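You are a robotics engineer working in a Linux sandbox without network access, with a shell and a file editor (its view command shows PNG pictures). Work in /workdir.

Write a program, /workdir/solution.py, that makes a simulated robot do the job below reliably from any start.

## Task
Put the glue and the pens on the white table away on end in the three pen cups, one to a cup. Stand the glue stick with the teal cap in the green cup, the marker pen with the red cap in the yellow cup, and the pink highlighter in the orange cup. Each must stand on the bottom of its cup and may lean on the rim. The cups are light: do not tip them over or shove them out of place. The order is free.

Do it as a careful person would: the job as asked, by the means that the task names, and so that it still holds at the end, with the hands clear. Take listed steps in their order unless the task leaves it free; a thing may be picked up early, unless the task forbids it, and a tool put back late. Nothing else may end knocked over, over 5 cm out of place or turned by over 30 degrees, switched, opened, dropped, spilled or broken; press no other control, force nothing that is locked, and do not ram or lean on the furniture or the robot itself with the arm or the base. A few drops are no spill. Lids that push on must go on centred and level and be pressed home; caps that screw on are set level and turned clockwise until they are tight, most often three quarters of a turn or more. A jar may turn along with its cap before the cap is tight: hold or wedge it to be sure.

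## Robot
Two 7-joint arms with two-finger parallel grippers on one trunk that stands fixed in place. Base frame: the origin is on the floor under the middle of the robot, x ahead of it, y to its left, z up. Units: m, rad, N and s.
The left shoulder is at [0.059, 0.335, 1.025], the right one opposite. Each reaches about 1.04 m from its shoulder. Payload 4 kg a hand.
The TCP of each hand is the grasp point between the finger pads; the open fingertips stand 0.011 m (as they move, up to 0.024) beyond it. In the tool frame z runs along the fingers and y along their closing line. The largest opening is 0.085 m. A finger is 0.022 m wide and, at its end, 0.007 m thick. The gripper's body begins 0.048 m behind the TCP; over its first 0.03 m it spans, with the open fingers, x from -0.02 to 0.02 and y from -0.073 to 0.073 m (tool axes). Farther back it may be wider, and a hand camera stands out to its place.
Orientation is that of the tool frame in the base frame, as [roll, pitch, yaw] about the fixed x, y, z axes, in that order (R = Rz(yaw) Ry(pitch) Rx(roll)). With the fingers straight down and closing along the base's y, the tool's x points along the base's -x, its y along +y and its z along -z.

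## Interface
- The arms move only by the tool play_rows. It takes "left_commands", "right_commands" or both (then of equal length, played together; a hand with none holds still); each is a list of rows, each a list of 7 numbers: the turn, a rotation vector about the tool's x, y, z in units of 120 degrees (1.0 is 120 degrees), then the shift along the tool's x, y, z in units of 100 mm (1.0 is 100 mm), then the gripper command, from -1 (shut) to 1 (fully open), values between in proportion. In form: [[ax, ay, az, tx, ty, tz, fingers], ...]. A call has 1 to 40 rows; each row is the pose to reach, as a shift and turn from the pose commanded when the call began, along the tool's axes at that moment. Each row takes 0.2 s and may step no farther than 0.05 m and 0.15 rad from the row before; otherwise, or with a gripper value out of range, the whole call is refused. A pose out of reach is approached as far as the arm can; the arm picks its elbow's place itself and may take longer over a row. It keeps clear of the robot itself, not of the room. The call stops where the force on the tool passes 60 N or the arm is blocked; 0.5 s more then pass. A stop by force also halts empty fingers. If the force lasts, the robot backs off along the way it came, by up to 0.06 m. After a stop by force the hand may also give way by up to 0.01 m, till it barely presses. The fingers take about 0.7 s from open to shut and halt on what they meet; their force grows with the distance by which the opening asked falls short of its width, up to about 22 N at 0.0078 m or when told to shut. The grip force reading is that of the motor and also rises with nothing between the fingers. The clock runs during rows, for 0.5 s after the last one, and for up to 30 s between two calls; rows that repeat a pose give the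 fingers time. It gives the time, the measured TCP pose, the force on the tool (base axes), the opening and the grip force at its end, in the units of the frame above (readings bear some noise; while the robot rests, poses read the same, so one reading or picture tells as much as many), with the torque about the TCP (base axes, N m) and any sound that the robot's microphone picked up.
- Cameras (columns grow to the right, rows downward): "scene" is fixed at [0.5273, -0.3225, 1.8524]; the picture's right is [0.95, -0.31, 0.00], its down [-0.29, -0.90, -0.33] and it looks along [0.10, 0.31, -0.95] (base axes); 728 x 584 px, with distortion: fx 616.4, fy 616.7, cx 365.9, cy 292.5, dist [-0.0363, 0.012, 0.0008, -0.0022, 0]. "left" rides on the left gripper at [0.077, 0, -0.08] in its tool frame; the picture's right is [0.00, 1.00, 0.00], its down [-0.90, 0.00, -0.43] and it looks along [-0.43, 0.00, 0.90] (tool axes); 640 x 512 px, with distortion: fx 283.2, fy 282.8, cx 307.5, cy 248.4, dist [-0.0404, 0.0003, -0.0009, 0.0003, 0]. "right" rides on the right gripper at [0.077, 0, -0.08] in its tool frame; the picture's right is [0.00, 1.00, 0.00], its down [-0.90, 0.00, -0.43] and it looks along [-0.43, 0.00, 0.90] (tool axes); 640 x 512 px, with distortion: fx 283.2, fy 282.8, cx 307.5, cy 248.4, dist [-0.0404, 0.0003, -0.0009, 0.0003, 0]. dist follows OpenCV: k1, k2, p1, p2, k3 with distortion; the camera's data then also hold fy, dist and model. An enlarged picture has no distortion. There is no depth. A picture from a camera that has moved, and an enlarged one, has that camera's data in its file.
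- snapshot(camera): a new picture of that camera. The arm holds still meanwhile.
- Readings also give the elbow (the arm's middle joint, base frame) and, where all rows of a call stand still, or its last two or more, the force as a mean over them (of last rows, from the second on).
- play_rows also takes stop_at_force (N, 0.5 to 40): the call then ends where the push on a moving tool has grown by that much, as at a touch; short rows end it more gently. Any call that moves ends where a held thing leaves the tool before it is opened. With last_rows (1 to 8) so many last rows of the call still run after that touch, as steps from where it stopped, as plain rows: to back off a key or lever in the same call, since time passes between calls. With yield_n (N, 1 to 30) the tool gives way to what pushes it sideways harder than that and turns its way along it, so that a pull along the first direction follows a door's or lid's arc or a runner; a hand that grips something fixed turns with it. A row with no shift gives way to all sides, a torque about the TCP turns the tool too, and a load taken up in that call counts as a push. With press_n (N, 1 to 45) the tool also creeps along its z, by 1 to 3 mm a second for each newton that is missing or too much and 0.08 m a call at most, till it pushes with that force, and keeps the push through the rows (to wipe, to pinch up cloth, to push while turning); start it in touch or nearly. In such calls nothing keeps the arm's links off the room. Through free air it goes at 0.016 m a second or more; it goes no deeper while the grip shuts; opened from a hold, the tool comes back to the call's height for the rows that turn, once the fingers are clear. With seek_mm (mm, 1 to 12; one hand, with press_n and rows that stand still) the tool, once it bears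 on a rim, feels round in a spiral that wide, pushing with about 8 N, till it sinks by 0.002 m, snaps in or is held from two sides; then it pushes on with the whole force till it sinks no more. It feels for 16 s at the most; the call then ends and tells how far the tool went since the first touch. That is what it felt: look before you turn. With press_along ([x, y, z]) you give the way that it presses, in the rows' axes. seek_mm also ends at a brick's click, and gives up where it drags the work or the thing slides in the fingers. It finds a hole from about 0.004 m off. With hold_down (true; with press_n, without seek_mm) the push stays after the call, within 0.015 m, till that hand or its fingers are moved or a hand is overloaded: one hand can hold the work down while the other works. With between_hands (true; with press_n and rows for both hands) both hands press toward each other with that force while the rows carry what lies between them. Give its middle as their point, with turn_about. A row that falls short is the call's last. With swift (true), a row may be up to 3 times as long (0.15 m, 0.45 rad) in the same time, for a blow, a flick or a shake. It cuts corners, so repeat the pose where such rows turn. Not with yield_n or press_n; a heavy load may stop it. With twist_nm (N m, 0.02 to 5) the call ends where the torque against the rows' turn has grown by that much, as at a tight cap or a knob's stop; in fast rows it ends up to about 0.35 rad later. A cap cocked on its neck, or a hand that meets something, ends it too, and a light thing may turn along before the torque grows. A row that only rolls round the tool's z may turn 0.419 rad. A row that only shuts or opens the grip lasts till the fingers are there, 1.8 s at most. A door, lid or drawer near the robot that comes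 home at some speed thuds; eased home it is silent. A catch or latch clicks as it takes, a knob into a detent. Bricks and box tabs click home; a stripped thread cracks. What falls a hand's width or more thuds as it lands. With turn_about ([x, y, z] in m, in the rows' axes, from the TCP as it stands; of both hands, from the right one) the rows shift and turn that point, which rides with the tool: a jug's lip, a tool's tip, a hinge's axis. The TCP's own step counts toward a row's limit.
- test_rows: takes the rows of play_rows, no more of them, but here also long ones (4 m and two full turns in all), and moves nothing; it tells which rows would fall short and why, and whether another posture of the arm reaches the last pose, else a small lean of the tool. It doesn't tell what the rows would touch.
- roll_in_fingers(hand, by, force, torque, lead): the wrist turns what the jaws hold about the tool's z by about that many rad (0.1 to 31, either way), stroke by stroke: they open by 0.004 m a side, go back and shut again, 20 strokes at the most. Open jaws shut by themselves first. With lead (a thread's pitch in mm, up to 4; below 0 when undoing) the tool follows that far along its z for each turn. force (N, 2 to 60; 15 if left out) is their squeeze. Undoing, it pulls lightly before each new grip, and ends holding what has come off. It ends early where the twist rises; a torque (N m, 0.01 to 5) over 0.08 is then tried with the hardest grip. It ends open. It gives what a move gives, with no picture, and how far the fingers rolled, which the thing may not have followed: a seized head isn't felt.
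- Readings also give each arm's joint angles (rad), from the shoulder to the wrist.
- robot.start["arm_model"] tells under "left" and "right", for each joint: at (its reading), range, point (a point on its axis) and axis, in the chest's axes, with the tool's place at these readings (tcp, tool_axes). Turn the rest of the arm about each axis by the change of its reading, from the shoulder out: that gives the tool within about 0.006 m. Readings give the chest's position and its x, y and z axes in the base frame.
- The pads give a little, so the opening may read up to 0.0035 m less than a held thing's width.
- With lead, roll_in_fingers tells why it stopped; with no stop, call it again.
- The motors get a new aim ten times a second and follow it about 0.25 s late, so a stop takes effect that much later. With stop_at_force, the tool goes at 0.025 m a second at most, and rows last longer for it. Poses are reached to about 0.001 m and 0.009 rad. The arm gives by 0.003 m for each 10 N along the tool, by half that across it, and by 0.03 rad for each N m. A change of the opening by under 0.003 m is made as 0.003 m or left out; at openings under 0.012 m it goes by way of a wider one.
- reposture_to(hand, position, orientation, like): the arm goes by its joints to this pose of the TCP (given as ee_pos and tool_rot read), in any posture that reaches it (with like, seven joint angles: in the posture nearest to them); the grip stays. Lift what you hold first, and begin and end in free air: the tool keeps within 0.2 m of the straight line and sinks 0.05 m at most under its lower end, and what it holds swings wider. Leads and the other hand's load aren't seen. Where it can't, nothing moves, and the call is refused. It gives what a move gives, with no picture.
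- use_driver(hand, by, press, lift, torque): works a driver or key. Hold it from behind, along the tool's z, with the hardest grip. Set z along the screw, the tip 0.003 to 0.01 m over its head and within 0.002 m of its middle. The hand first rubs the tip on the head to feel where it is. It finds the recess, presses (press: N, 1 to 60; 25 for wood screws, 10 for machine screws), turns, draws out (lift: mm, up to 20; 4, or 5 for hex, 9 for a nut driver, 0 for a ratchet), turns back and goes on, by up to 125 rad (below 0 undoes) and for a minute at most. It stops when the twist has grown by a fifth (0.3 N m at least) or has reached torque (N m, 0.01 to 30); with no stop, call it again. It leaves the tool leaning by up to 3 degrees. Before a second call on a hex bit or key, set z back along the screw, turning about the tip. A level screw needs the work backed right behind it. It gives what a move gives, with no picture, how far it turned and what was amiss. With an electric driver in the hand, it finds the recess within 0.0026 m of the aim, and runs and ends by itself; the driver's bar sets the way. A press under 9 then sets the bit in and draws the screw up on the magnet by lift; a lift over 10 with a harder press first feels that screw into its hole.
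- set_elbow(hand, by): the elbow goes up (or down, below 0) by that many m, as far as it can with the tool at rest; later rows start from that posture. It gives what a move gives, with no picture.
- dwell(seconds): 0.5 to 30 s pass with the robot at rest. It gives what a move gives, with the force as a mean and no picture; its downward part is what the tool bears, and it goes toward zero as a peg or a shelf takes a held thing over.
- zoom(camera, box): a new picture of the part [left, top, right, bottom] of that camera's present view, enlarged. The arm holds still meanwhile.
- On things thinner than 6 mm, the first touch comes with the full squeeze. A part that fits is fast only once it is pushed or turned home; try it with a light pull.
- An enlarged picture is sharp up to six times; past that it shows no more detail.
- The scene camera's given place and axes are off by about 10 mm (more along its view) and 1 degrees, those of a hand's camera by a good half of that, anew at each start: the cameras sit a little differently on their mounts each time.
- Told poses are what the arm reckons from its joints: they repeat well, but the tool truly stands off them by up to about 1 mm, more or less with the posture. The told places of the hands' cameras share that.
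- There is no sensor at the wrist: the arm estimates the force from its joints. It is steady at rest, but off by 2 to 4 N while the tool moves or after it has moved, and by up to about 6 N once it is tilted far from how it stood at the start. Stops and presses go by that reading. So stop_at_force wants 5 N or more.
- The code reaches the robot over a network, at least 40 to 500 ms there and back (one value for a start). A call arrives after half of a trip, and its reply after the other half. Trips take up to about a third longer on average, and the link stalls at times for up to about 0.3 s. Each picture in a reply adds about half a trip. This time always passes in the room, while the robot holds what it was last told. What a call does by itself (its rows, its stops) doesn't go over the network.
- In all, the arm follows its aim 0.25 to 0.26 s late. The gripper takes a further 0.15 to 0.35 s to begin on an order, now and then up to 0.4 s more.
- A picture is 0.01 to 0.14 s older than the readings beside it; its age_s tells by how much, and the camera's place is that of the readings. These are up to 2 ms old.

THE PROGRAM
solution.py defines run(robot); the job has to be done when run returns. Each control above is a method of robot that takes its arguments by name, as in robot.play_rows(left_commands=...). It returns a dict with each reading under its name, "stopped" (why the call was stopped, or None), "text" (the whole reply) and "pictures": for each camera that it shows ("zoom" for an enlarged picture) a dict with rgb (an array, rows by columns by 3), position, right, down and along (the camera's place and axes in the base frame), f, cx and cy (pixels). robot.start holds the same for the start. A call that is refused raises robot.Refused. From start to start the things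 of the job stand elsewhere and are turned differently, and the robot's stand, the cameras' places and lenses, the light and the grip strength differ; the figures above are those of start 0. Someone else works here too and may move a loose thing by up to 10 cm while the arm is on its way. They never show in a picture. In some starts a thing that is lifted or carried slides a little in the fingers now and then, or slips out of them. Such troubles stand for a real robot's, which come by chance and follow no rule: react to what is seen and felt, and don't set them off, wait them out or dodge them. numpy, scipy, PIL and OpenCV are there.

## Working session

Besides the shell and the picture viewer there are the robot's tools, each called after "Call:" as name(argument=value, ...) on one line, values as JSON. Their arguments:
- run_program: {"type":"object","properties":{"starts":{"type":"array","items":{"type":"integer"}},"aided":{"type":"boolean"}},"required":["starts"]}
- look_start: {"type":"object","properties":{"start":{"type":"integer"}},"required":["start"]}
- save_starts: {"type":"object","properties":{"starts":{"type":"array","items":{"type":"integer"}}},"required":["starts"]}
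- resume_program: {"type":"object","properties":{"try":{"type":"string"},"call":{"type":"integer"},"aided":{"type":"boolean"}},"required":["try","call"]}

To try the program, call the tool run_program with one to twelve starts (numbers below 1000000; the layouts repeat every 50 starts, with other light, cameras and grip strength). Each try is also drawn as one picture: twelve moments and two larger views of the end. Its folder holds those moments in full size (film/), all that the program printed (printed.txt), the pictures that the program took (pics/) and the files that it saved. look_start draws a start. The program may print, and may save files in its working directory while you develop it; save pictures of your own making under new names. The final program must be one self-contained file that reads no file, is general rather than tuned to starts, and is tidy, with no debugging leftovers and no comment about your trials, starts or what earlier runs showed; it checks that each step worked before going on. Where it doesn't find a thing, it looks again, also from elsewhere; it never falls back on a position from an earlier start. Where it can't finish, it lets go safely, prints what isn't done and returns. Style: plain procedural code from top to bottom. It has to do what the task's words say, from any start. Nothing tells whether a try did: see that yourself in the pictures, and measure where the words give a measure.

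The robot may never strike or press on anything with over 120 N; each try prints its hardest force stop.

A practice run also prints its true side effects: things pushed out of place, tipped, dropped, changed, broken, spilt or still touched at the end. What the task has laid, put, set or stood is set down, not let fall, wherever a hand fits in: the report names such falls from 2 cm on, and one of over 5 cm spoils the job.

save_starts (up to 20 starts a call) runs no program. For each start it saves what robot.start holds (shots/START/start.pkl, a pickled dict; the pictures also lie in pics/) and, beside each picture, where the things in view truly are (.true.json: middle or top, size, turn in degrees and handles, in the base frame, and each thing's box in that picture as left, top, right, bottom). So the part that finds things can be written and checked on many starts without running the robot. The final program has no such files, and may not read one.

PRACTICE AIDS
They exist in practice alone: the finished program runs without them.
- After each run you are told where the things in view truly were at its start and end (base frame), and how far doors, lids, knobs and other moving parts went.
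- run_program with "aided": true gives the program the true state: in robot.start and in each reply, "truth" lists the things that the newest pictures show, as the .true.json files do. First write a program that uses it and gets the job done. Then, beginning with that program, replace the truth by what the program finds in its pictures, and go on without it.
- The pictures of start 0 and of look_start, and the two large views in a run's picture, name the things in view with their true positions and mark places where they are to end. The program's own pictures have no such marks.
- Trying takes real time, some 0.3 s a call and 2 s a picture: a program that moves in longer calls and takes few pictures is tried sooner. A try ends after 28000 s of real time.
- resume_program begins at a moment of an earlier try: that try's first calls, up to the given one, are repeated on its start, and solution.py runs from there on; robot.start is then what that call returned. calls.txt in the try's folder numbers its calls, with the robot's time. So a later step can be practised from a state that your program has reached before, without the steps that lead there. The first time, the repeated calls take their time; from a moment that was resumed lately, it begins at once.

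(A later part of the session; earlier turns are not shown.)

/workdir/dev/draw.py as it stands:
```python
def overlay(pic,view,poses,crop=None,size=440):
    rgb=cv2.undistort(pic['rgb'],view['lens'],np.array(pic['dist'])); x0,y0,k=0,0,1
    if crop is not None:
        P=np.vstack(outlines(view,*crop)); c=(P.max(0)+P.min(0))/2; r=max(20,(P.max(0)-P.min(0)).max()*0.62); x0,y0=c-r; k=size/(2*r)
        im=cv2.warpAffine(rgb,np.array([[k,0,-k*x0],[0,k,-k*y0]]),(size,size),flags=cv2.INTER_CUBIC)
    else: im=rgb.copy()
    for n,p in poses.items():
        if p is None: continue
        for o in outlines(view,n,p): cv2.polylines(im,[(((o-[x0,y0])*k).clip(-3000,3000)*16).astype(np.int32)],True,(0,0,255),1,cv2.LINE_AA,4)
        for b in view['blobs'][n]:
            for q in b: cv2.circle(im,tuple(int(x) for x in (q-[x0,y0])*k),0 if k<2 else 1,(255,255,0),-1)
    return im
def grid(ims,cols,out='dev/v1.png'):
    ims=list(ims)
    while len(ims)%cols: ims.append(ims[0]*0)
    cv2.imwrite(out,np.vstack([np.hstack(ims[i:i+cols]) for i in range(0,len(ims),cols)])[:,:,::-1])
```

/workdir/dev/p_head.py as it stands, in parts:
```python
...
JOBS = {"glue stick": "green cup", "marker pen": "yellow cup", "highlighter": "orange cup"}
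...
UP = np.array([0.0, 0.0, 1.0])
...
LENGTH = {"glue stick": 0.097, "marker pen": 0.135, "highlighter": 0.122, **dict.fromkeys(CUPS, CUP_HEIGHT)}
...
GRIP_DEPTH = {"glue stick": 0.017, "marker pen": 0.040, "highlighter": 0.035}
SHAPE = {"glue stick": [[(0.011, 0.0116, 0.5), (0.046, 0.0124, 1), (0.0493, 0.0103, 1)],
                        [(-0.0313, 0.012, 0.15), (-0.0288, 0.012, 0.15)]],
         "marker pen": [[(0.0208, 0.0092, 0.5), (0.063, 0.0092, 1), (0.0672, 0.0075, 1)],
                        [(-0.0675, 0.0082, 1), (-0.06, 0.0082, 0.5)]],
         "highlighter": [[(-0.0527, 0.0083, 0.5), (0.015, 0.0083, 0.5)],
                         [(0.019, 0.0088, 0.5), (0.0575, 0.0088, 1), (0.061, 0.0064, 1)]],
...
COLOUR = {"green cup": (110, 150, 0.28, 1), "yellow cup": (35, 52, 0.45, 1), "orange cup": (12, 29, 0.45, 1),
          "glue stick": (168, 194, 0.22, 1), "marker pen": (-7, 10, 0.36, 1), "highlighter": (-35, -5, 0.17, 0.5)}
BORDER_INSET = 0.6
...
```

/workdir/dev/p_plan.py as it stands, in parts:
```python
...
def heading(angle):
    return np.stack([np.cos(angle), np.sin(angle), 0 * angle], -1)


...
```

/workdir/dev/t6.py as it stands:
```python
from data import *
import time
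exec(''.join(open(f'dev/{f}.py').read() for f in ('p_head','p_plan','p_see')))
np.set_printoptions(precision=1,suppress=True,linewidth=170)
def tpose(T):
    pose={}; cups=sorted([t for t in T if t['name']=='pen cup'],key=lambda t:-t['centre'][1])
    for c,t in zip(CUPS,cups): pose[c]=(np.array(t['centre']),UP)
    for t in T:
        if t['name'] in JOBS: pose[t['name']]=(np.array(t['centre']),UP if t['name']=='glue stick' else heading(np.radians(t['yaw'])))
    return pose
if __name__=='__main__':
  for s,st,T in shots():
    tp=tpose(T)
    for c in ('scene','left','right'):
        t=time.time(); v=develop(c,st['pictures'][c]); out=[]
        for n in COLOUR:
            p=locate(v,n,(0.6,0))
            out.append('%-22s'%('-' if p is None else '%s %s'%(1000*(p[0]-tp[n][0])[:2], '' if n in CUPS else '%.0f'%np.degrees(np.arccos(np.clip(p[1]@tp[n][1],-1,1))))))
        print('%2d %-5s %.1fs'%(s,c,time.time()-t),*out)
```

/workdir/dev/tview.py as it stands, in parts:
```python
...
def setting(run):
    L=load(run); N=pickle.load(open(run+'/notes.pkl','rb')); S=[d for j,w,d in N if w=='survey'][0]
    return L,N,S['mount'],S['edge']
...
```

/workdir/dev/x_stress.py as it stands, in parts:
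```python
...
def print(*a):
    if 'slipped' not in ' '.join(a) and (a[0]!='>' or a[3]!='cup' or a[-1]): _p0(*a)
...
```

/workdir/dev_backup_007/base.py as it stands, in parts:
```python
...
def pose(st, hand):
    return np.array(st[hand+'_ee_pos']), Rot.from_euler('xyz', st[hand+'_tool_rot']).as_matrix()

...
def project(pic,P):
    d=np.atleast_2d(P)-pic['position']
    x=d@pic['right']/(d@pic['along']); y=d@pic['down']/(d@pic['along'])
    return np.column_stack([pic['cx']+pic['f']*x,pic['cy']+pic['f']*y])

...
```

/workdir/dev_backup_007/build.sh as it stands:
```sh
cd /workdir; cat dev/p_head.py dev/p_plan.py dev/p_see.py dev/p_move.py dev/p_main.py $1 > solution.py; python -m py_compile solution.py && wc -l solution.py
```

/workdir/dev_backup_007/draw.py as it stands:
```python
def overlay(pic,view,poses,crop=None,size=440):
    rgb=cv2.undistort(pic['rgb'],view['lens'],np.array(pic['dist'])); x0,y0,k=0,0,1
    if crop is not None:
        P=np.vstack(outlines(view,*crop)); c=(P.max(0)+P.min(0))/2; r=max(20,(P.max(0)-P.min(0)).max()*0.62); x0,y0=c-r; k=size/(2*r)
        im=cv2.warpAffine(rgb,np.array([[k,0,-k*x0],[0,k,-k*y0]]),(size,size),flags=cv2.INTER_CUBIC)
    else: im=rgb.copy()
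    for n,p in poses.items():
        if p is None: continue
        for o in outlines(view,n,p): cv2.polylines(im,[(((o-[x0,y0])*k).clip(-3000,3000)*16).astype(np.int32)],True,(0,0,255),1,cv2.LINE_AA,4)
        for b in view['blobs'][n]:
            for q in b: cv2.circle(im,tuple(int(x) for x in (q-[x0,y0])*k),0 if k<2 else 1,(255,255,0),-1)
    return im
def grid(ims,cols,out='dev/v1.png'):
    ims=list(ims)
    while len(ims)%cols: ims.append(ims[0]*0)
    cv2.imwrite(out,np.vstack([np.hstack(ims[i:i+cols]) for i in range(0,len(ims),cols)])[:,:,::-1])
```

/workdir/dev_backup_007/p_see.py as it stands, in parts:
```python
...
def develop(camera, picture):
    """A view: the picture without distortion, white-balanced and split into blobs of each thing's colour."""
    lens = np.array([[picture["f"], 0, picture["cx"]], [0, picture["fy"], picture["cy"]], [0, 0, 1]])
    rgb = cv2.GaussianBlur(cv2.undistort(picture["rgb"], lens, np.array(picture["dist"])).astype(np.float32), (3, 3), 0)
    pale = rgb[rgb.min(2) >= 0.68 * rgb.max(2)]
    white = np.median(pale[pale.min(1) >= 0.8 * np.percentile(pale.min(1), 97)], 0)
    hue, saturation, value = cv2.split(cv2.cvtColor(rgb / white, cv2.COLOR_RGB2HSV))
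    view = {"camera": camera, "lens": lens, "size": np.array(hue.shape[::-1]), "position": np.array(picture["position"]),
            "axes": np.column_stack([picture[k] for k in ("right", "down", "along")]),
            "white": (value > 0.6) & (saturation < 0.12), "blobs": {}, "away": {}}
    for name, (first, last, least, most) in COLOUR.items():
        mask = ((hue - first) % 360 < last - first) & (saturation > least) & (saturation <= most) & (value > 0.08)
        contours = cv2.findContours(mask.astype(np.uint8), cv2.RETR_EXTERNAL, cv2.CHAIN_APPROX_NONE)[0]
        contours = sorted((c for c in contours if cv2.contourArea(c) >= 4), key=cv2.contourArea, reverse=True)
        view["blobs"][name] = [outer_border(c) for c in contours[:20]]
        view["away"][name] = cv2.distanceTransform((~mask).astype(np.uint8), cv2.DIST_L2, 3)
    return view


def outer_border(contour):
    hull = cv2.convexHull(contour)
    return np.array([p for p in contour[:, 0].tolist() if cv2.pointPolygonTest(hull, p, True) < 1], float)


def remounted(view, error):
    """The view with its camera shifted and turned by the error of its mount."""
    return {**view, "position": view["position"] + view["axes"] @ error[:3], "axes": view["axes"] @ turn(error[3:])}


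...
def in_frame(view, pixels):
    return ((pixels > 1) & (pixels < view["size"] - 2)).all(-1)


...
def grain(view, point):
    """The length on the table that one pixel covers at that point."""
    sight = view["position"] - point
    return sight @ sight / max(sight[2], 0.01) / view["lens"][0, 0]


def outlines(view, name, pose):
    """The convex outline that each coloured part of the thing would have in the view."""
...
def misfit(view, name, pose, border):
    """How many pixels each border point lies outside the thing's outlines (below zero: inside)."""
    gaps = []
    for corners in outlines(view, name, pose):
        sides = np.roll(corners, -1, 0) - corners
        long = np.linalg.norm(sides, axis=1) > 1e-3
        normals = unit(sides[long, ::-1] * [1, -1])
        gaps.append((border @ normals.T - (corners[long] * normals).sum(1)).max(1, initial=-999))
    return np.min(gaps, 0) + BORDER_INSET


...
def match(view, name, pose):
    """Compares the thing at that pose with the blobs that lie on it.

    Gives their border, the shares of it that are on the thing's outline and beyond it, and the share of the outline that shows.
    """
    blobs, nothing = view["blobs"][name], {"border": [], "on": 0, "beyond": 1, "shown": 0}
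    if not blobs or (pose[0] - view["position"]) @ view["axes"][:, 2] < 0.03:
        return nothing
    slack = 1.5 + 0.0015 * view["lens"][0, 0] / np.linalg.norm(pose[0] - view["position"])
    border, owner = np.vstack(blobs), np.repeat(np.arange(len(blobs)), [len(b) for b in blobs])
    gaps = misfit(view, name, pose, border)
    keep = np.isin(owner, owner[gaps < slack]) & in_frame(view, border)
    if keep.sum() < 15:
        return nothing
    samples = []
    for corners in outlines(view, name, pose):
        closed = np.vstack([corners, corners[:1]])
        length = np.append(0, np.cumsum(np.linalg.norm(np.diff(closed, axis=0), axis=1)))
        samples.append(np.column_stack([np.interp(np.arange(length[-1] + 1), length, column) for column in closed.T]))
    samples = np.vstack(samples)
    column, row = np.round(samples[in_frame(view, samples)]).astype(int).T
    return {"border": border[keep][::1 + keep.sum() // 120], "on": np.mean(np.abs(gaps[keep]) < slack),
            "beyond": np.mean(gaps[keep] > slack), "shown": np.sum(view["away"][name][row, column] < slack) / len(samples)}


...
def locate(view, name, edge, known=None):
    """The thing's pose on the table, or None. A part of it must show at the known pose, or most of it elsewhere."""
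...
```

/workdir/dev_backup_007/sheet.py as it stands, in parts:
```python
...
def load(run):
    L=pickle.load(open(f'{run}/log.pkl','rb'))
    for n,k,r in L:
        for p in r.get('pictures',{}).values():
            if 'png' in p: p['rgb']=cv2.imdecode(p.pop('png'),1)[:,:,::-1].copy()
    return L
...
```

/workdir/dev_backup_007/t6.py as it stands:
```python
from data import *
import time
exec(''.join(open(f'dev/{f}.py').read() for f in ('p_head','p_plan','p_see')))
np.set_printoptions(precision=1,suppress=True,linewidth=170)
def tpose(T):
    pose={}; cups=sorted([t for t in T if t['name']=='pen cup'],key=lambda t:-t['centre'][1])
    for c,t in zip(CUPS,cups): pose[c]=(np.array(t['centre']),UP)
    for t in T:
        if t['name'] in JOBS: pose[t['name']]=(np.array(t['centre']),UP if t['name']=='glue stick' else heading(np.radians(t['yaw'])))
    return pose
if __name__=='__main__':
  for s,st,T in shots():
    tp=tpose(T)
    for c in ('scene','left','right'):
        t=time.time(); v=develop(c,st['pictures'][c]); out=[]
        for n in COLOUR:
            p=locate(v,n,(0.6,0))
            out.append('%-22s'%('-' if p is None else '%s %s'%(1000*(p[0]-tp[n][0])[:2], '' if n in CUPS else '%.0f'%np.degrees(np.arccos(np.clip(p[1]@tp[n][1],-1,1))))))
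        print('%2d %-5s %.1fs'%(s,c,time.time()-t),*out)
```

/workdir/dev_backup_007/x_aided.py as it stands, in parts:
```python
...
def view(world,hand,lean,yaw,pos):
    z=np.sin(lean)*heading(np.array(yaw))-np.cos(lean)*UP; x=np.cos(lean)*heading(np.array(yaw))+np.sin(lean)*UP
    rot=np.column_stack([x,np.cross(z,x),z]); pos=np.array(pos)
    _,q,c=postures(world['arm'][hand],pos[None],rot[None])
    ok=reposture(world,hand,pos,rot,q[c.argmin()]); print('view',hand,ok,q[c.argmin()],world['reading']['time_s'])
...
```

View /workdir/dev/v1.png

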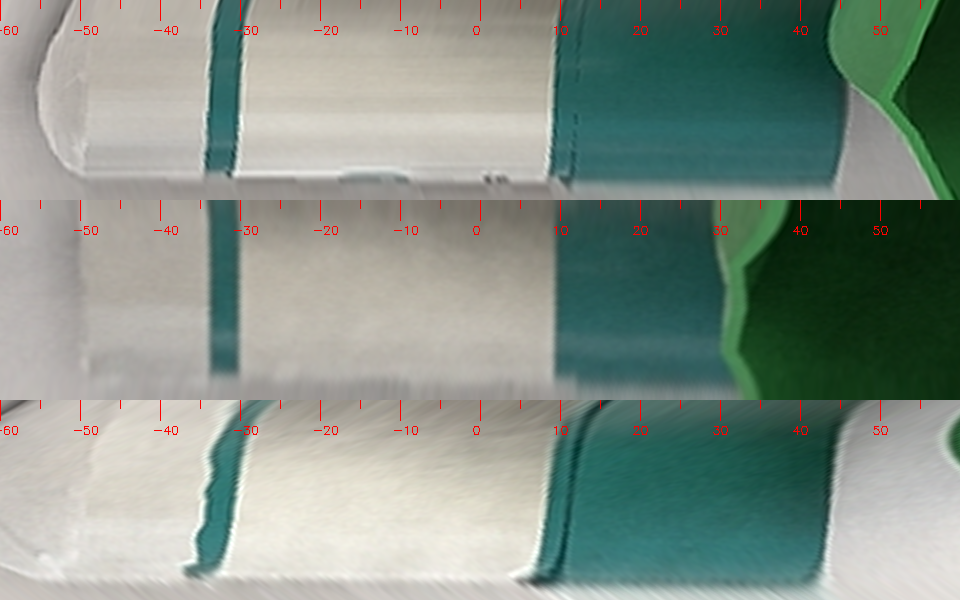

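```bash
cd /workdir && cat > dev/tbench_make.py <<'E'
from tview import *
import random
random.seed(1); out=[]
for run in sorted(glob.glob('runs/00[6-9]_start*')):
    if not os.path.exists(run+'/notes.pkl'): continue
    try: L,N,mount,edge=setting(run)
    except Exception as e: print(run,e); continue
    per=[]
    for i,(n,k,r) in enumerate(L):
        if n!='snapshot' or 'truth' not in r: continue
        c,p=next(iter(r['pictures'].items()))
        T={}
        for t in r['truth']:
            if t['name'] in JOBS: T[t['name']]=t
        cups=sorted([t for t in r['truth'] if t['name']=='pen cup'],key=lambda t:-t['centre'][1])
        lying='glue stick' in T and T['glue stick']['foot_top_z'][1]<0.797
        per.append((lying,{'run':run,'i':i,'camera':c,'picture':p,'mount':mount[c],'edge':edge,'truth':T,'cups':cups}))
    a=[x for l,x in per if l]; b=[x for l,x in per if not l]
    out+=random.sample(a,min(len(a),40))+random.sample(b,min(len(b),14))
    print(run,len(a),len(b))
pickle.dump(out,open('dev/bench.pkl','wb')); print(len(out))
E
python dev/tbench_make.py; ls -la dev/bench.pkl
cat > dev/tbench.py <<'E'
from tview import *
from multiprocessing import Pool
from collections import Counter
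B=pickle.load(open('dev/bench.pkl','rb'))
def one(j):
    b=B[j]; v=remounted(develop(b['camera'],b['picture']),b['mount']); res=[]
    for name in JOBS:
        t=b['truth'].get(name); got=locate(v,name,b['edge']); m=match(v,name,got) if got else None
        sc=m['on']*m['shown'] if got else 0
        if t is None: res.append((j,name,'absent','-','false' if got else 'none',sc,0)); continue
        c=np.array(t['centre']); foot,top=t['foot_top_z']
        if foot>0.772 or any(np.linalg.norm(c[:2]-np.array(u['centre'][:2]))<0.03 for u in b['cups']): res.append((j,name,'held/cup','-','false' if got and np.linalg.norm(got[0]-c)>0.02 else 'none',sc,0)); continue
        up=top>0.85; ax=UP if up else heading(np.radians(t['yaw']+(90 if name=='glue stick' else 0)))
        g=grain(v,c); rng='near' if g<0.0009 else 'mid' if g<0.0022 else 'far'
        if not in_frame(v,project(v,np.array([c+ax*.045,c-ax*.045]))).all(): rng='cut'
        if got is None: r='none'; e=0
        else:
            e=np.linalg.norm(got[0]-c)+LENGTH[name]/2*np.linalg.norm(np.cross(got[1],ax))
            r='ok' if e<0.006+3*g else 'wrong'
        res.append((j,name,'up' if up else 'lying',rng,r,sc,e))
    return res
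if __name__=='__main__':
    t0=time.time()
    with Pool(2) as p: R=sum(p.map(one,range(len(B)),8),[])
    C=Counter((r[1][:4],r[2],r[3],r[4]) for r in R)
    for k in sorted({k[:3] for k in C}):
        ok=[r for r in R if (r[1][:4],r[2],r[3])==k and r[4]=='ok']
        print('%-28s'%' '.join(k),{x:C[k+(x,)] for x in ('ok','none','wrong','false') if C[k+(x,)]}, 'score %.2f/%.2f err %.1f'%(np.percentile([r[5] for r in ok],10),np.median([r[5] for r in ok]),1000*np.median([r[6] for r in ok])) if ok else '')
    pickle.dump(R,open('dev/bench_res.pkl','wb')); print('%.0fs'%(time.time()-t0))
E
OMP_NUM_THREADS=1 OPENBLAS_NUM_THREADS=1 python dev/tbench.py
```

```text
runs/006_start1 11 53
runs/006_start7 0 26
runs/007_start0 0 33
runs/007_start16 0 34
runs/007_start2 0 30
runs/007_start3 0 32
runs/007_start4 0 34
runs/007_start8 0 31
runs/008_start11 56 11
runs/008_start12 139 16
runs/008_start5 4 58
runs/008_start9 0 46
runs/009_start52 0 46
runs/009_start54 11 12
runs/009_start61 0 110
runs/009_start62 61 17
365
-rw-r--r-- 1 agent agent 384185820 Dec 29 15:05 dev/bench.pkl
glue held/cup -              {'none': 94, 'false': 5} 
glue lying cut               {'ok': 2, 'none': 39} score 0.68/0.70 err 2.0
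glue lying far               {'ok': 5, 'none': 77, 'wrong': 20} score 0.74/0.77 err 3.1
glue lying mid               {'ok': 28, 'none': 3, 'wrong': 5} score 0.71/0.90 err 2.0
glue lying near              {'ok': 8} score 0.67/0.70 err 2.4
glue up cut                  {'none': 9} 
glue up far                  {'ok': 17, 'wrong': 1} score 0.80/0.84 err 1.2
glue up mid                  {'ok': 32, 'none': 5} score 0.79/0.82 err 0.9
glue up near                 {'ok': 15} score 0.81/0.83 err 1.1
high held/cup -              {'none': 79, 'false': 3} 
high lying cut               {'ok': 1, 'none': 121} score 0.84/0.84 err 1.5
high lying far               {'ok': 46, 'none': 14} score 0.88/1.00 err 2.8
high lying mid               {'ok': 85, 'none': 4} score 1.00/1.00 err 1.8
high lying near              {'ok': 12} score 1.00/1.00 err 1.6
mark held/cup -              {'none': 135, 'false': 2} 
mark lying cut               {'ok': 2, 'none': 37} score 0.69/0.69 err 2.9
mark lying far               {'ok': 58, 'none': 4, 'wrong': 1} score 0.75/0.85 err 2.4
mark lying mid               {'ok': 100, 'none': 13, 'wrong': 1} score 0.83/0.91 err 2.1
mark lying near              {'ok': 11, 'none': 1} score 0.87/0.90 err 2.2
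65s
```

```bash
cd /workdir && cp -r dev/p_*.py /tmp/ && python - <<'E'
import re
s=open('dev/p_head.py').read()
s=s.replace('''[[(0.011, 0.0116, 0.5), (0.046, 0.0124, 1), (0.0493, 0.0103, 1)],
                        [(-0.0313, 0.012, 0.15), (-0.0288, 0.012, 0.15)]]''','''[[(0.0108, 0.0118, 0.5), (0.046, 0.0124, 1), (0.0485, 0.0103, 1)],
                        [(-0.0327, 0.012, 0.45), (-0.0292, 0.012, 0.45)]]''')
s=s.replace('"glue stick": (168, 194, 0.22, 1)','"glue stick": (160, 196, 0.22, 1)')
open('dev/p_head.py','w').write(s)
s=open('dev/p_see.py').read()
s=s.replace('''        view["blobs"][name] = [outer_border(c) for c in contours[:20]]
        view["away"][name] = cv2.distanceTransform((~mask).astype(np.uint8), cv2.DIST_L2, 3)
''','''        view["blobs"][name] = [outer_border(c) for c in contours[:20]]
        blank = np.ones(mask.shape, np.uint8)
        for contour in contours[:20]:
            cv2.fillConvexPoly(blank, cv2.convexHull(contour), 0)
        view["away"][name] = cv2.distanceTransform(blank, cv2.DIST_L2, 3)
''')
s=s.replace('''    slack = 1.5 + 0.0015 * view["lens"][0, 0] / np.linalg.norm(pose[0] - view["position"])
''','''    scale = view["lens"][0, 0] / np.linalg.norm(pose[0] - view["position"])
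    slack = 1.5 + 0.0015 * scale
''')
s=s.replace('''    for corners in outlines(view, name, pose):
        closed = np.vstack([corners, corners[:1]])
        length = np.append(0, np.cumsum(np.linalg.norm(np.diff(closed, axis=0), axis=1)))
        samples.append(np.column_stack([np.interp(np.arange(length[-1] + 1), length, column) for column in closed.T]))
''','''    for rings, corners in zip(SHAPE[name], outlines(view, name, pose)):
        closed, spacing = np.vstack([corners, corners[:1]]), max(1, 6 / (scale * (rings[-1][0] - rings[0][0])))
        length = np.append(0, np.cumsum(np.linalg.norm(np.diff(closed, axis=0), axis=1)))
        samples.append(np.column_stack([np.interp(np.arange(0, length[-1] + 1, spacing), length, column) for column in closed.T]))
''')
open('dev/p_see.py','w').write(s)
E
OMP_NUM_THREADS=1 OPENBLAS_NUM_THREADS=1 python dev/tbench.py; python dev/tz2.py | grep -v "^ *$" | cut -c1-200
```

```text
glue held/cup -              {'none': 92, 'false': 7} 
glue lying cut               {'ok': 2, 'none': 39} score 0.64/0.65 err 2.1
glue lying far               {'ok': 5, 'none': 74, 'wrong': 23} score 0.65/0.68 err 1.7
glue lying mid               {'ok': 24, 'none': 4, 'wrong': 8} score 0.69/0.99 err 1.5
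glue lying near              {'ok': 7, 'none': 1} score 0.78/0.86 err 1.9
glue up cut                  {'none': 9} 
glue up far                  {'ok': 18} score 0.86/0.90 err 1.3
glue up mid                  {'ok': 32, 'none': 5} score 0.82/0.84 err 1.0
glue up near                 {'ok': 15} score 0.73/0.80 err 1.2
high held/cup -              {'none': 79, 'false': 3} 
high lying cut               {'ok': 1, 'none': 121} score 0.84/0.84 err 1.5
high lying far               {'ok': 45, 'none': 14, 'wrong': 1} score 0.88/1.00 err 2.9
high lying mid               {'ok': 85, 'none': 4} score 1.00/1.00 err 1.8
high lying near              {'ok': 12} score 1.00/1.00 err 1.6
mark held/cup -              {'none': 131, 'false': 6} 
mark lying cut               {'ok': 1, 'none': 36, 'wrong': 2} score 0.78/0.78 err 3.5
mark lying far               {'ok': 58, 'none': 4, 'wrong': 1} score 0.75/0.88 err 2.4
mark lying mid               {'ok': 101, 'none': 12, 'wrong': 1} score 0.83/0.93 err 2.1
mark lying near              {'ok': 11, 'none': 1} score 0.87/0.90 err 2.2
61s
scene glue stick mean parent [224 218 211] [188. 182. 177.] zoom [189. 183. 178.]
   0.1s true: on 0.94 beyond 0.00 shown 0.70 | found (array([-1.748,  1.101, -0.6  ]), np.float64(0.9992596253532114), 'on 0.94 shown 0.72')
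   0.2s true: on 0.95 beyond 0.00 shown 0.95 | found (array([-0.53, -1.14, -0.6 ]), np.float64(0.9999545084903012), 'on 0.95 shown 0.95')
scene marker pen mean parent [235 201 193] [166. 153. 144.] zoom [175. 160. 150.]
   0.1s true: on 1.00 beyond 0.00 shown 1.00 | found (array([-0.352, -1.192, -0.5  ]), np.float64(0.9999959487361565), 'on 1.00 shown 1.00')
   0.4s true: on 1.00 beyond 0.00 shown 1.00 | found (array([-0.395, -1.946, -0.5  ]), np.float64(0.9999972215171894), 'on 1.00 shown 1.00')
scene highlighter mean parent [233 189 185] [161. 141. 135.] zoom [187. 161. 154.]
   0.1s true: on 1.00 beyond 0.00 shown 1.00 | found (array([-4.539, -8.582,  0.   ]), np.float64(-0.9999277678332995), 'on 1.00 shown 1.00')
   0.2s true: on 1.00 beyond 0.00 shown 1.00 | found (array([-1.612, -1.442,  0.   ]), np.float64(0.9999964583465752), 'on 1.00 shown 1.00')
left glue stick mean parent [255 255 254] [241. 236. 231.] zoom [181. 176. 172.]
   0.1s true: on 0.79 beyond 0.00 shown 0.48 | found None
   0.2s true: on 0.89 beyond 0.00 shown 0.70 | found None
left marker pen mean parent [249 243 239] [198. 177. 165.] zoom [196. 174. 163.]
   0.2s true: on 0.94 beyond 0.00 shown 0.79 | found (array([ 0.157, -1.24 , -0.5  ]), np.float64(0.999988369820695), 'on 0.94 shown 0.79')
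   0.2s true: on 0.99 beyond 0.00 shown 0.87 | found (array([-0.819, -2.14 , -0.5  ]), np.float64(0.9999909612409702), 'on 0.99 shown 0.87')
left highlighter mean parent [232 219 212] [207. 182. 174.] zoom [214. 188. 180.]
   0.0s true: on 0.96 beyond 0.00 shown 0.93 | found None
   0.2s true: on 0.96 beyond 0.00 shown 0.99 | found (array([-2.937, -2.682,  0.   ]), np.float64(0.9999992031858813), 'on 0.96 shown 0.99')
right glue stick mean parent [247 250 243] [215. 210. 204.] zoom [211. 205. 199.]
   0.0s true: on 0.89 beyond 0.00 shown 0.49 | found None
   0.2s true: on 1.00 beyond 0.00 shown 0.67 | found (array([-0.147, -1.994, -0.6  ]), np.float64(0.999866196162101), 'on 1.00 shown 0.67')
right marker pen mean parent [255 247 243] [209. 197. 188.] zoom [187. 174. 165.]
   0.2s true: on 0.97 beyond 0.00 shown 0.93 | found (array([-0.136, -0.215, -0.5  ]), np.float64(0.9999706855070026), 'on 0.99 shown 0.93')
   0.4s true: on 0.99 beyond 0.00 shown 0.90 | found (array([-0.217, -1.678, -0.5  ]), np.float64(0.999995784596441), 'on 0.99 shown 0.90')
right highlighter mean parent [255 240 236] [203. 187. 178.] zoom [201. 187. 178.]
   0.1s true: on 1.00 beyond 0.00 shown 1.00 | found (array([-5.008, -7.928,  0.   ]), np.float64(-0.9999835543892012), 'on 1.00 shown 1.00')
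   0.2s true: on 1.00 beyond 0.00 shown 1.00 | found (array([-1.697, -1.757,  0.   ]), np.float64(0.9999908247535119), 'on 1.00 shown 1.00')
```

View /workdir/dev/v1.png

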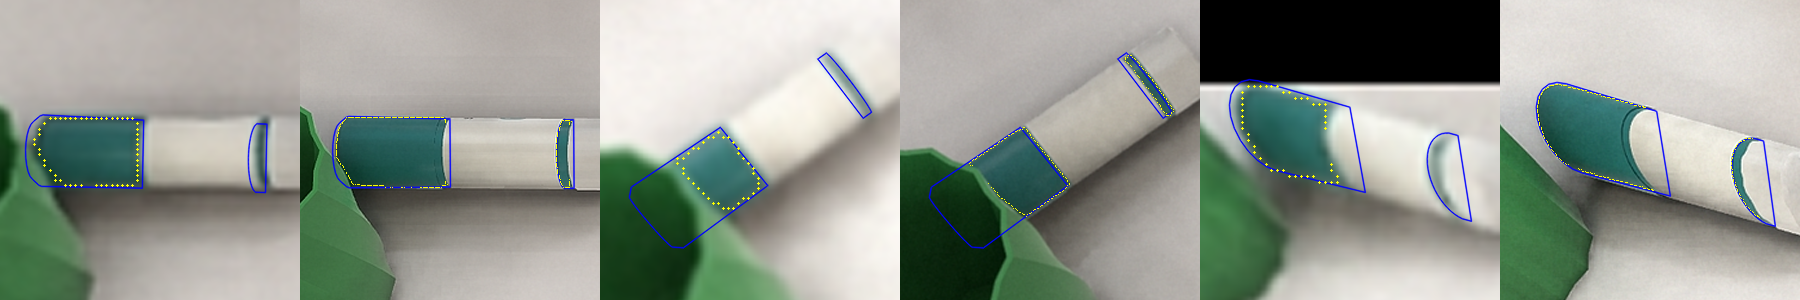

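```bash
cd /workdir && cat > dev/tbench_show.py <<'E'
from tview import *
from collections import Counter
B=pickle.load(open('dev/bench.pkl','rb')); R=pickle.load(open('dev/bench_res.pkl','rb'))
sel=[r for r in R if eval(sys.argv[1],{'name':r[1][:4],'kind':r[2],'rng':r[3],'res':r[4],'sc':r[5]})]
print(Counter((B[r[0]]['run'][5:],B[r[0]]['camera'],str(B[r[0]]['truth'].get(r[1],{}).get('centre'))) for r in sel))
seen=set(); ims=[]
for r in sel:
    b=B[r[0]]; t=b['truth'].get(r[1]); key=(b['run'],b['camera'],str(np.round(t['centre'],2)),str(np.round(b['picture']['position'],1)))
    if key in seen or len(ims)>=24: continue
    seen.add(key); v=remounted(develop(b['camera'],b['picture']),b['mount']); got=locate(v,r[1],b['edge'])
    up=t['foot_top_z'][1]-t['foot_top_z'][0]>0.07; tp=(np.array(t['centre']),UP if up else heading(np.radians(t['yaw']+(90 if r[1]=='glue stick' else 0))))
    v2=dict(v); 
    im=overlay(b['picture'],v,{r[1]:got or tp},(r[1],tp),250); cv2.putText(im,'%s %d %s %s %.2f'%(b['run'][7:].replace('_start','/'),b['i'],b['camera'][:2],r[4],r[5]),(3,15),0,.5,(255,0,0)); ims.append(im)
grid(ims,6)
E
python dev/tbench_show.py "name=='glue' and kind!='held/cup' and rng!='cut' and res!='ok'"
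```

```text
Counter({('008_start12', 'right', '[0.215, 0.234, 0.013]'): 18, ('008_start11', 'left', '[0.511, 0.379, 0.013]'): 17, ('009_start62', 'scene', '[0.741, 0.212, 0.783]'): 17, ('008_start12', 'left', '[0.215, 0.234, 0.013]'): 14, ('008_start11', 'right', '[0.511, 0.379, 0.013]'): 12, ('008_start11', 'scene', '[0.511, 0.379, 0.013]'): 4, ('007_start2', 'scene', '[0.809, 0.042, 0.783]'): 3, ('009_start54', 'left', '[0.805, 0.399, 0.783]'): 3, ('009_start61', 'scene', '[0.77, 0.544, 0.783]'): 3, ('006_start1', 'scene', '[0.717, 0.195, 0.783]'): 2, ('006_start1', 'left', '[0.74, 0.327, 0.783]'): 2, ('007_start2', 'right', '[0.809, 0.042, 0.783]'): 2, ('008_start12', 'scene', '[0.215, 0.234, 0.013]'): 2, ('009_start62', 'right', '[0.741, 0.212, 0.783]'): 2, ('006_start1', 'scene', '[0.711, 0.264, 0.783]'): 1, ('006_start1', 'left', '[0.729, -0.039, 0.818]'): 1, ('006_start1', 'scene', '[0.74, 0.327, 0.783]'): 1, ('006_start1', 'scene', '[0.72, 0.197, 0.783]'): 1, ('007_start2', 'left', '[0.737, -0.019, 0.818]'): 1, ('008_start11', 'right', '[0.782, 0.146, 0.818]'): 1, ('008_start5', 'scene', '[0.7, 0.244, 0.783]'): 1, ('008_start5', 'left', '[0.7, 0.244, 0.783]'): 1, ('008_start5', 'left', '[0.766, 0.331, 0.783]'): 1, ('008_start5', 'scene', '[0.766, 0.331, 0.783]'): 1, ('009_start52', 'left', '[0.737, -0.019, 0.818]'): 1, ('009_start54', 'right', '[0.805, 0.399, 0.783]'): 1, ('009_start54', 'right', '[0.718, 0.18, 0.818]'): 1, ('009_start61', 'left', '[0.878, 0.345, 0.783]'): 1})
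```

View /workdir/dev/v1.png

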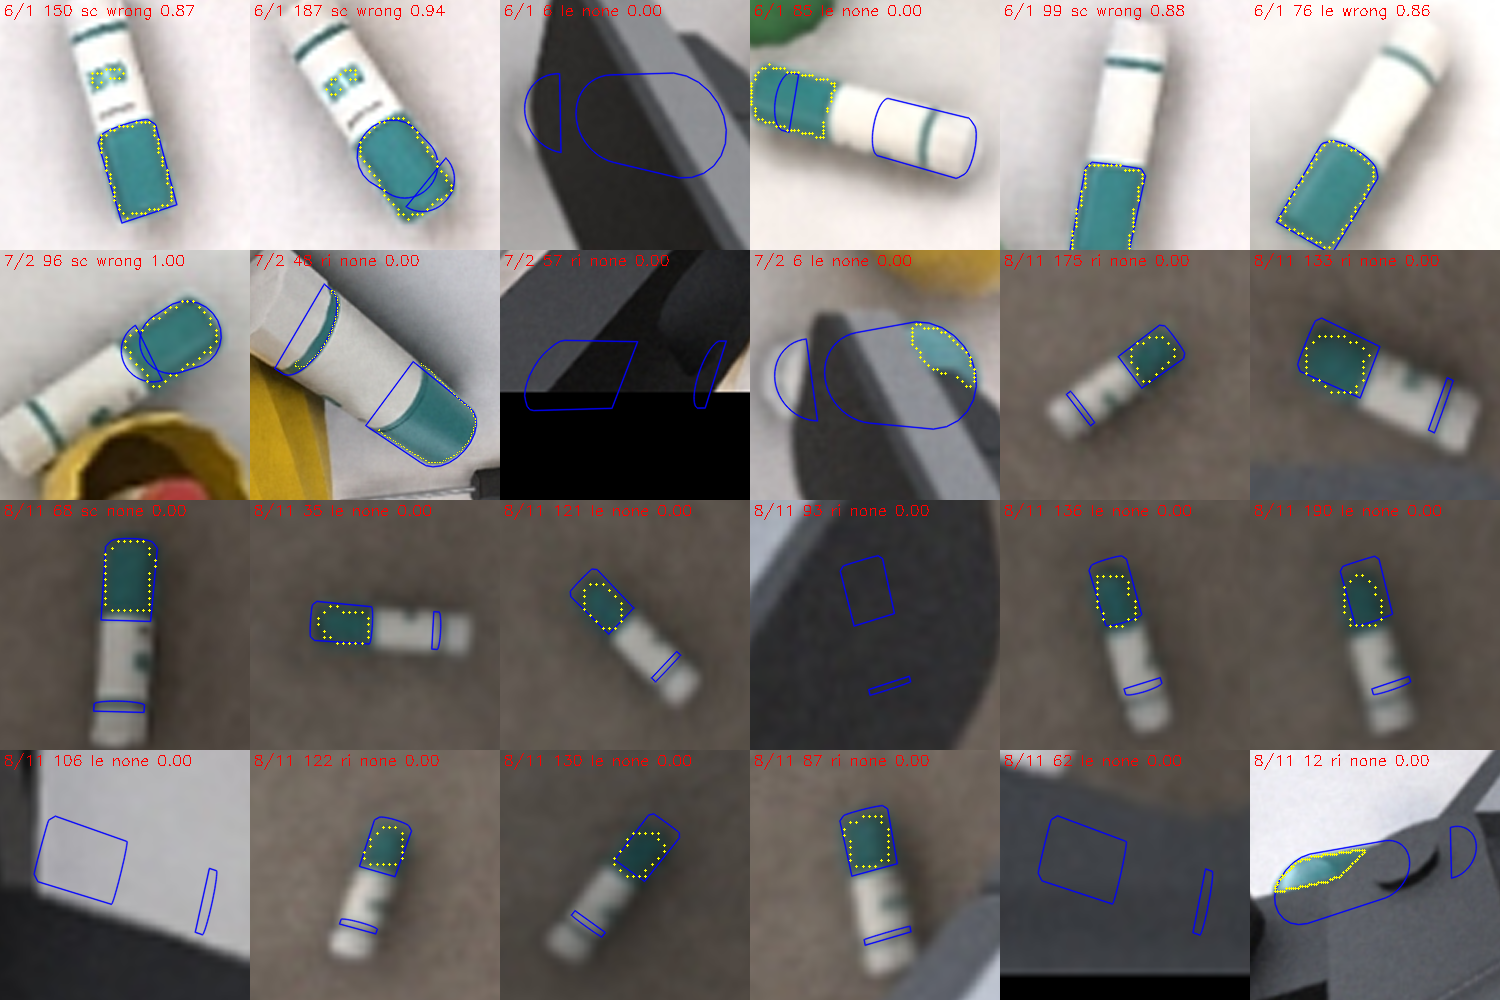

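```bash
cd /workdir && python - <<'E'
s=open('dev/p_head.py').read()
s=s.replace("[(-0.0327, 0.012, 0.45), (-0.0292, 0.012, 0.45)]","[(-0.0327, 0.012, 0.3), (-0.0292, 0.012, 0.3)]")
open('dev/p_head.py','w').write(s)
s=open('dev/tbench.py').read()
s=s.replace("if foot>0.772 or","if abs(foot-0.77)>0.002 or")
open('dev/tbench.py','w').write(s)
E
OMP_NUM_THREADS=1 OPENBLAS_NUM_THREADS=1 python dev/tbench.py;  python dev/tbench_show.py "res=='false' or (name!='glue' and res=='wrong')"
```

```text
glue held/cup -              {'none': 202, 'false': 18} 
glue lying cut               {'ok': 2, 'none': 11} score 0.77/0.79 err 2.0
glue lying far               {'ok': 2, 'none': 5, 'wrong': 17} score 0.65/0.67 err 2.4
glue lying mid               {'ok': 22, 'none': 1, 'wrong': 2} score 0.82/1.00 err 1.6
glue lying near              {'ok': 4} score 0.95/1.00 err 2.2
glue up cut                  {'none': 9} 
glue up far                  {'ok': 18} score 0.89/0.92 err 1.3
glue up mid                  {'ok': 32, 'none': 5} score 0.85/0.87 err 1.0
glue up near                 {'ok': 15} score 0.78/0.80 err 1.2
high held/cup -              {'none': 114, 'false': 3} 
high lying cut               {'ok': 1, 'none': 117} score 0.84/0.84 err 1.5
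high lying far               {'ok': 41, 'none': 12, 'wrong': 1} score 0.87/1.00 err 3.0
high lying mid               {'ok': 65, 'none': 4} score 1.00/1.00 err 1.8
high lying near              {'ok': 7} score 1.00/1.00 err 1.7
mark held/cup -              {'none': 143, 'false': 6} 
mark lying cut               {'ok': 1, 'none': 35, 'wrong': 2} score 0.78/0.78 err 3.5
mark lying far               {'ok': 56, 'none': 4, 'wrong': 1} score 0.75/0.88 err 2.4
mark lying mid               {'ok': 94, 'none': 12, 'wrong': 1} score 0.83/0.93 err 2.0
mark lying near              {'ok': 9, 'none': 1} score 0.86/0.93 err 2.2
57s
Counter({('006_start1', 'scene', '[0.829, 0.126, 0.842]'): 4, ('007_start16', 'scene', '[0.826, 0.331, 0.822]'): 3, ('007_start2', 'scene', '[0.809, 0.042, 0.783]'): 3, ('009_start61', 'scene', '[0.77, 0.544, 0.783]'): 3, ('007_start3', 'scene', '[0.713, 0.243, 0.822]'): 2, ('008_start11', 'left', '[0.751, -0.03, 0.779]'): 2, ('006_start1', 'left', '[0.74, 0.327, 0.783]'): 1, ('006_start7', 'scene', '[0.788, -0.436, 0.778]'): 1, ('007_start0', 'right', '[0.728, 0.093, 0.779]'): 1, ('007_start3', 'right', '[0.713, 0.243, 0.822]'): 1, ('007_start3', 'scene', '[0.83, -0.017, 0.841]'): 1, ('007_start3', 'left', '[0.681, -0.073, 0.779]'): 1, ('008_start11', 'right', '[0.844, -0.445, 0.799]'): 1, ('008_start11', 'right', '[0.879, 0.002, 0.842]'): 1, ('008_start5', 'left', '[0.684, 0.456, 0.822]'): 1, ('008_start5', 'right', '[0.766, 0.331, 0.783]'): 1, ('008_start5', 'scene', '[0.766, 0.331, 0.783]'): 1, ('009_start52', 'scene', '[0.74, 0.444, 0.822]'): 1, ('009_start52', 'scene', '[0.736, -0.298, 0.794]'): 1, ('009_start61', 'right', '[0.747, -0.25, 0.794]'): 1, ('009_start62', 'scene', '[0.659, 0.194, 0.834]'): 1})
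```

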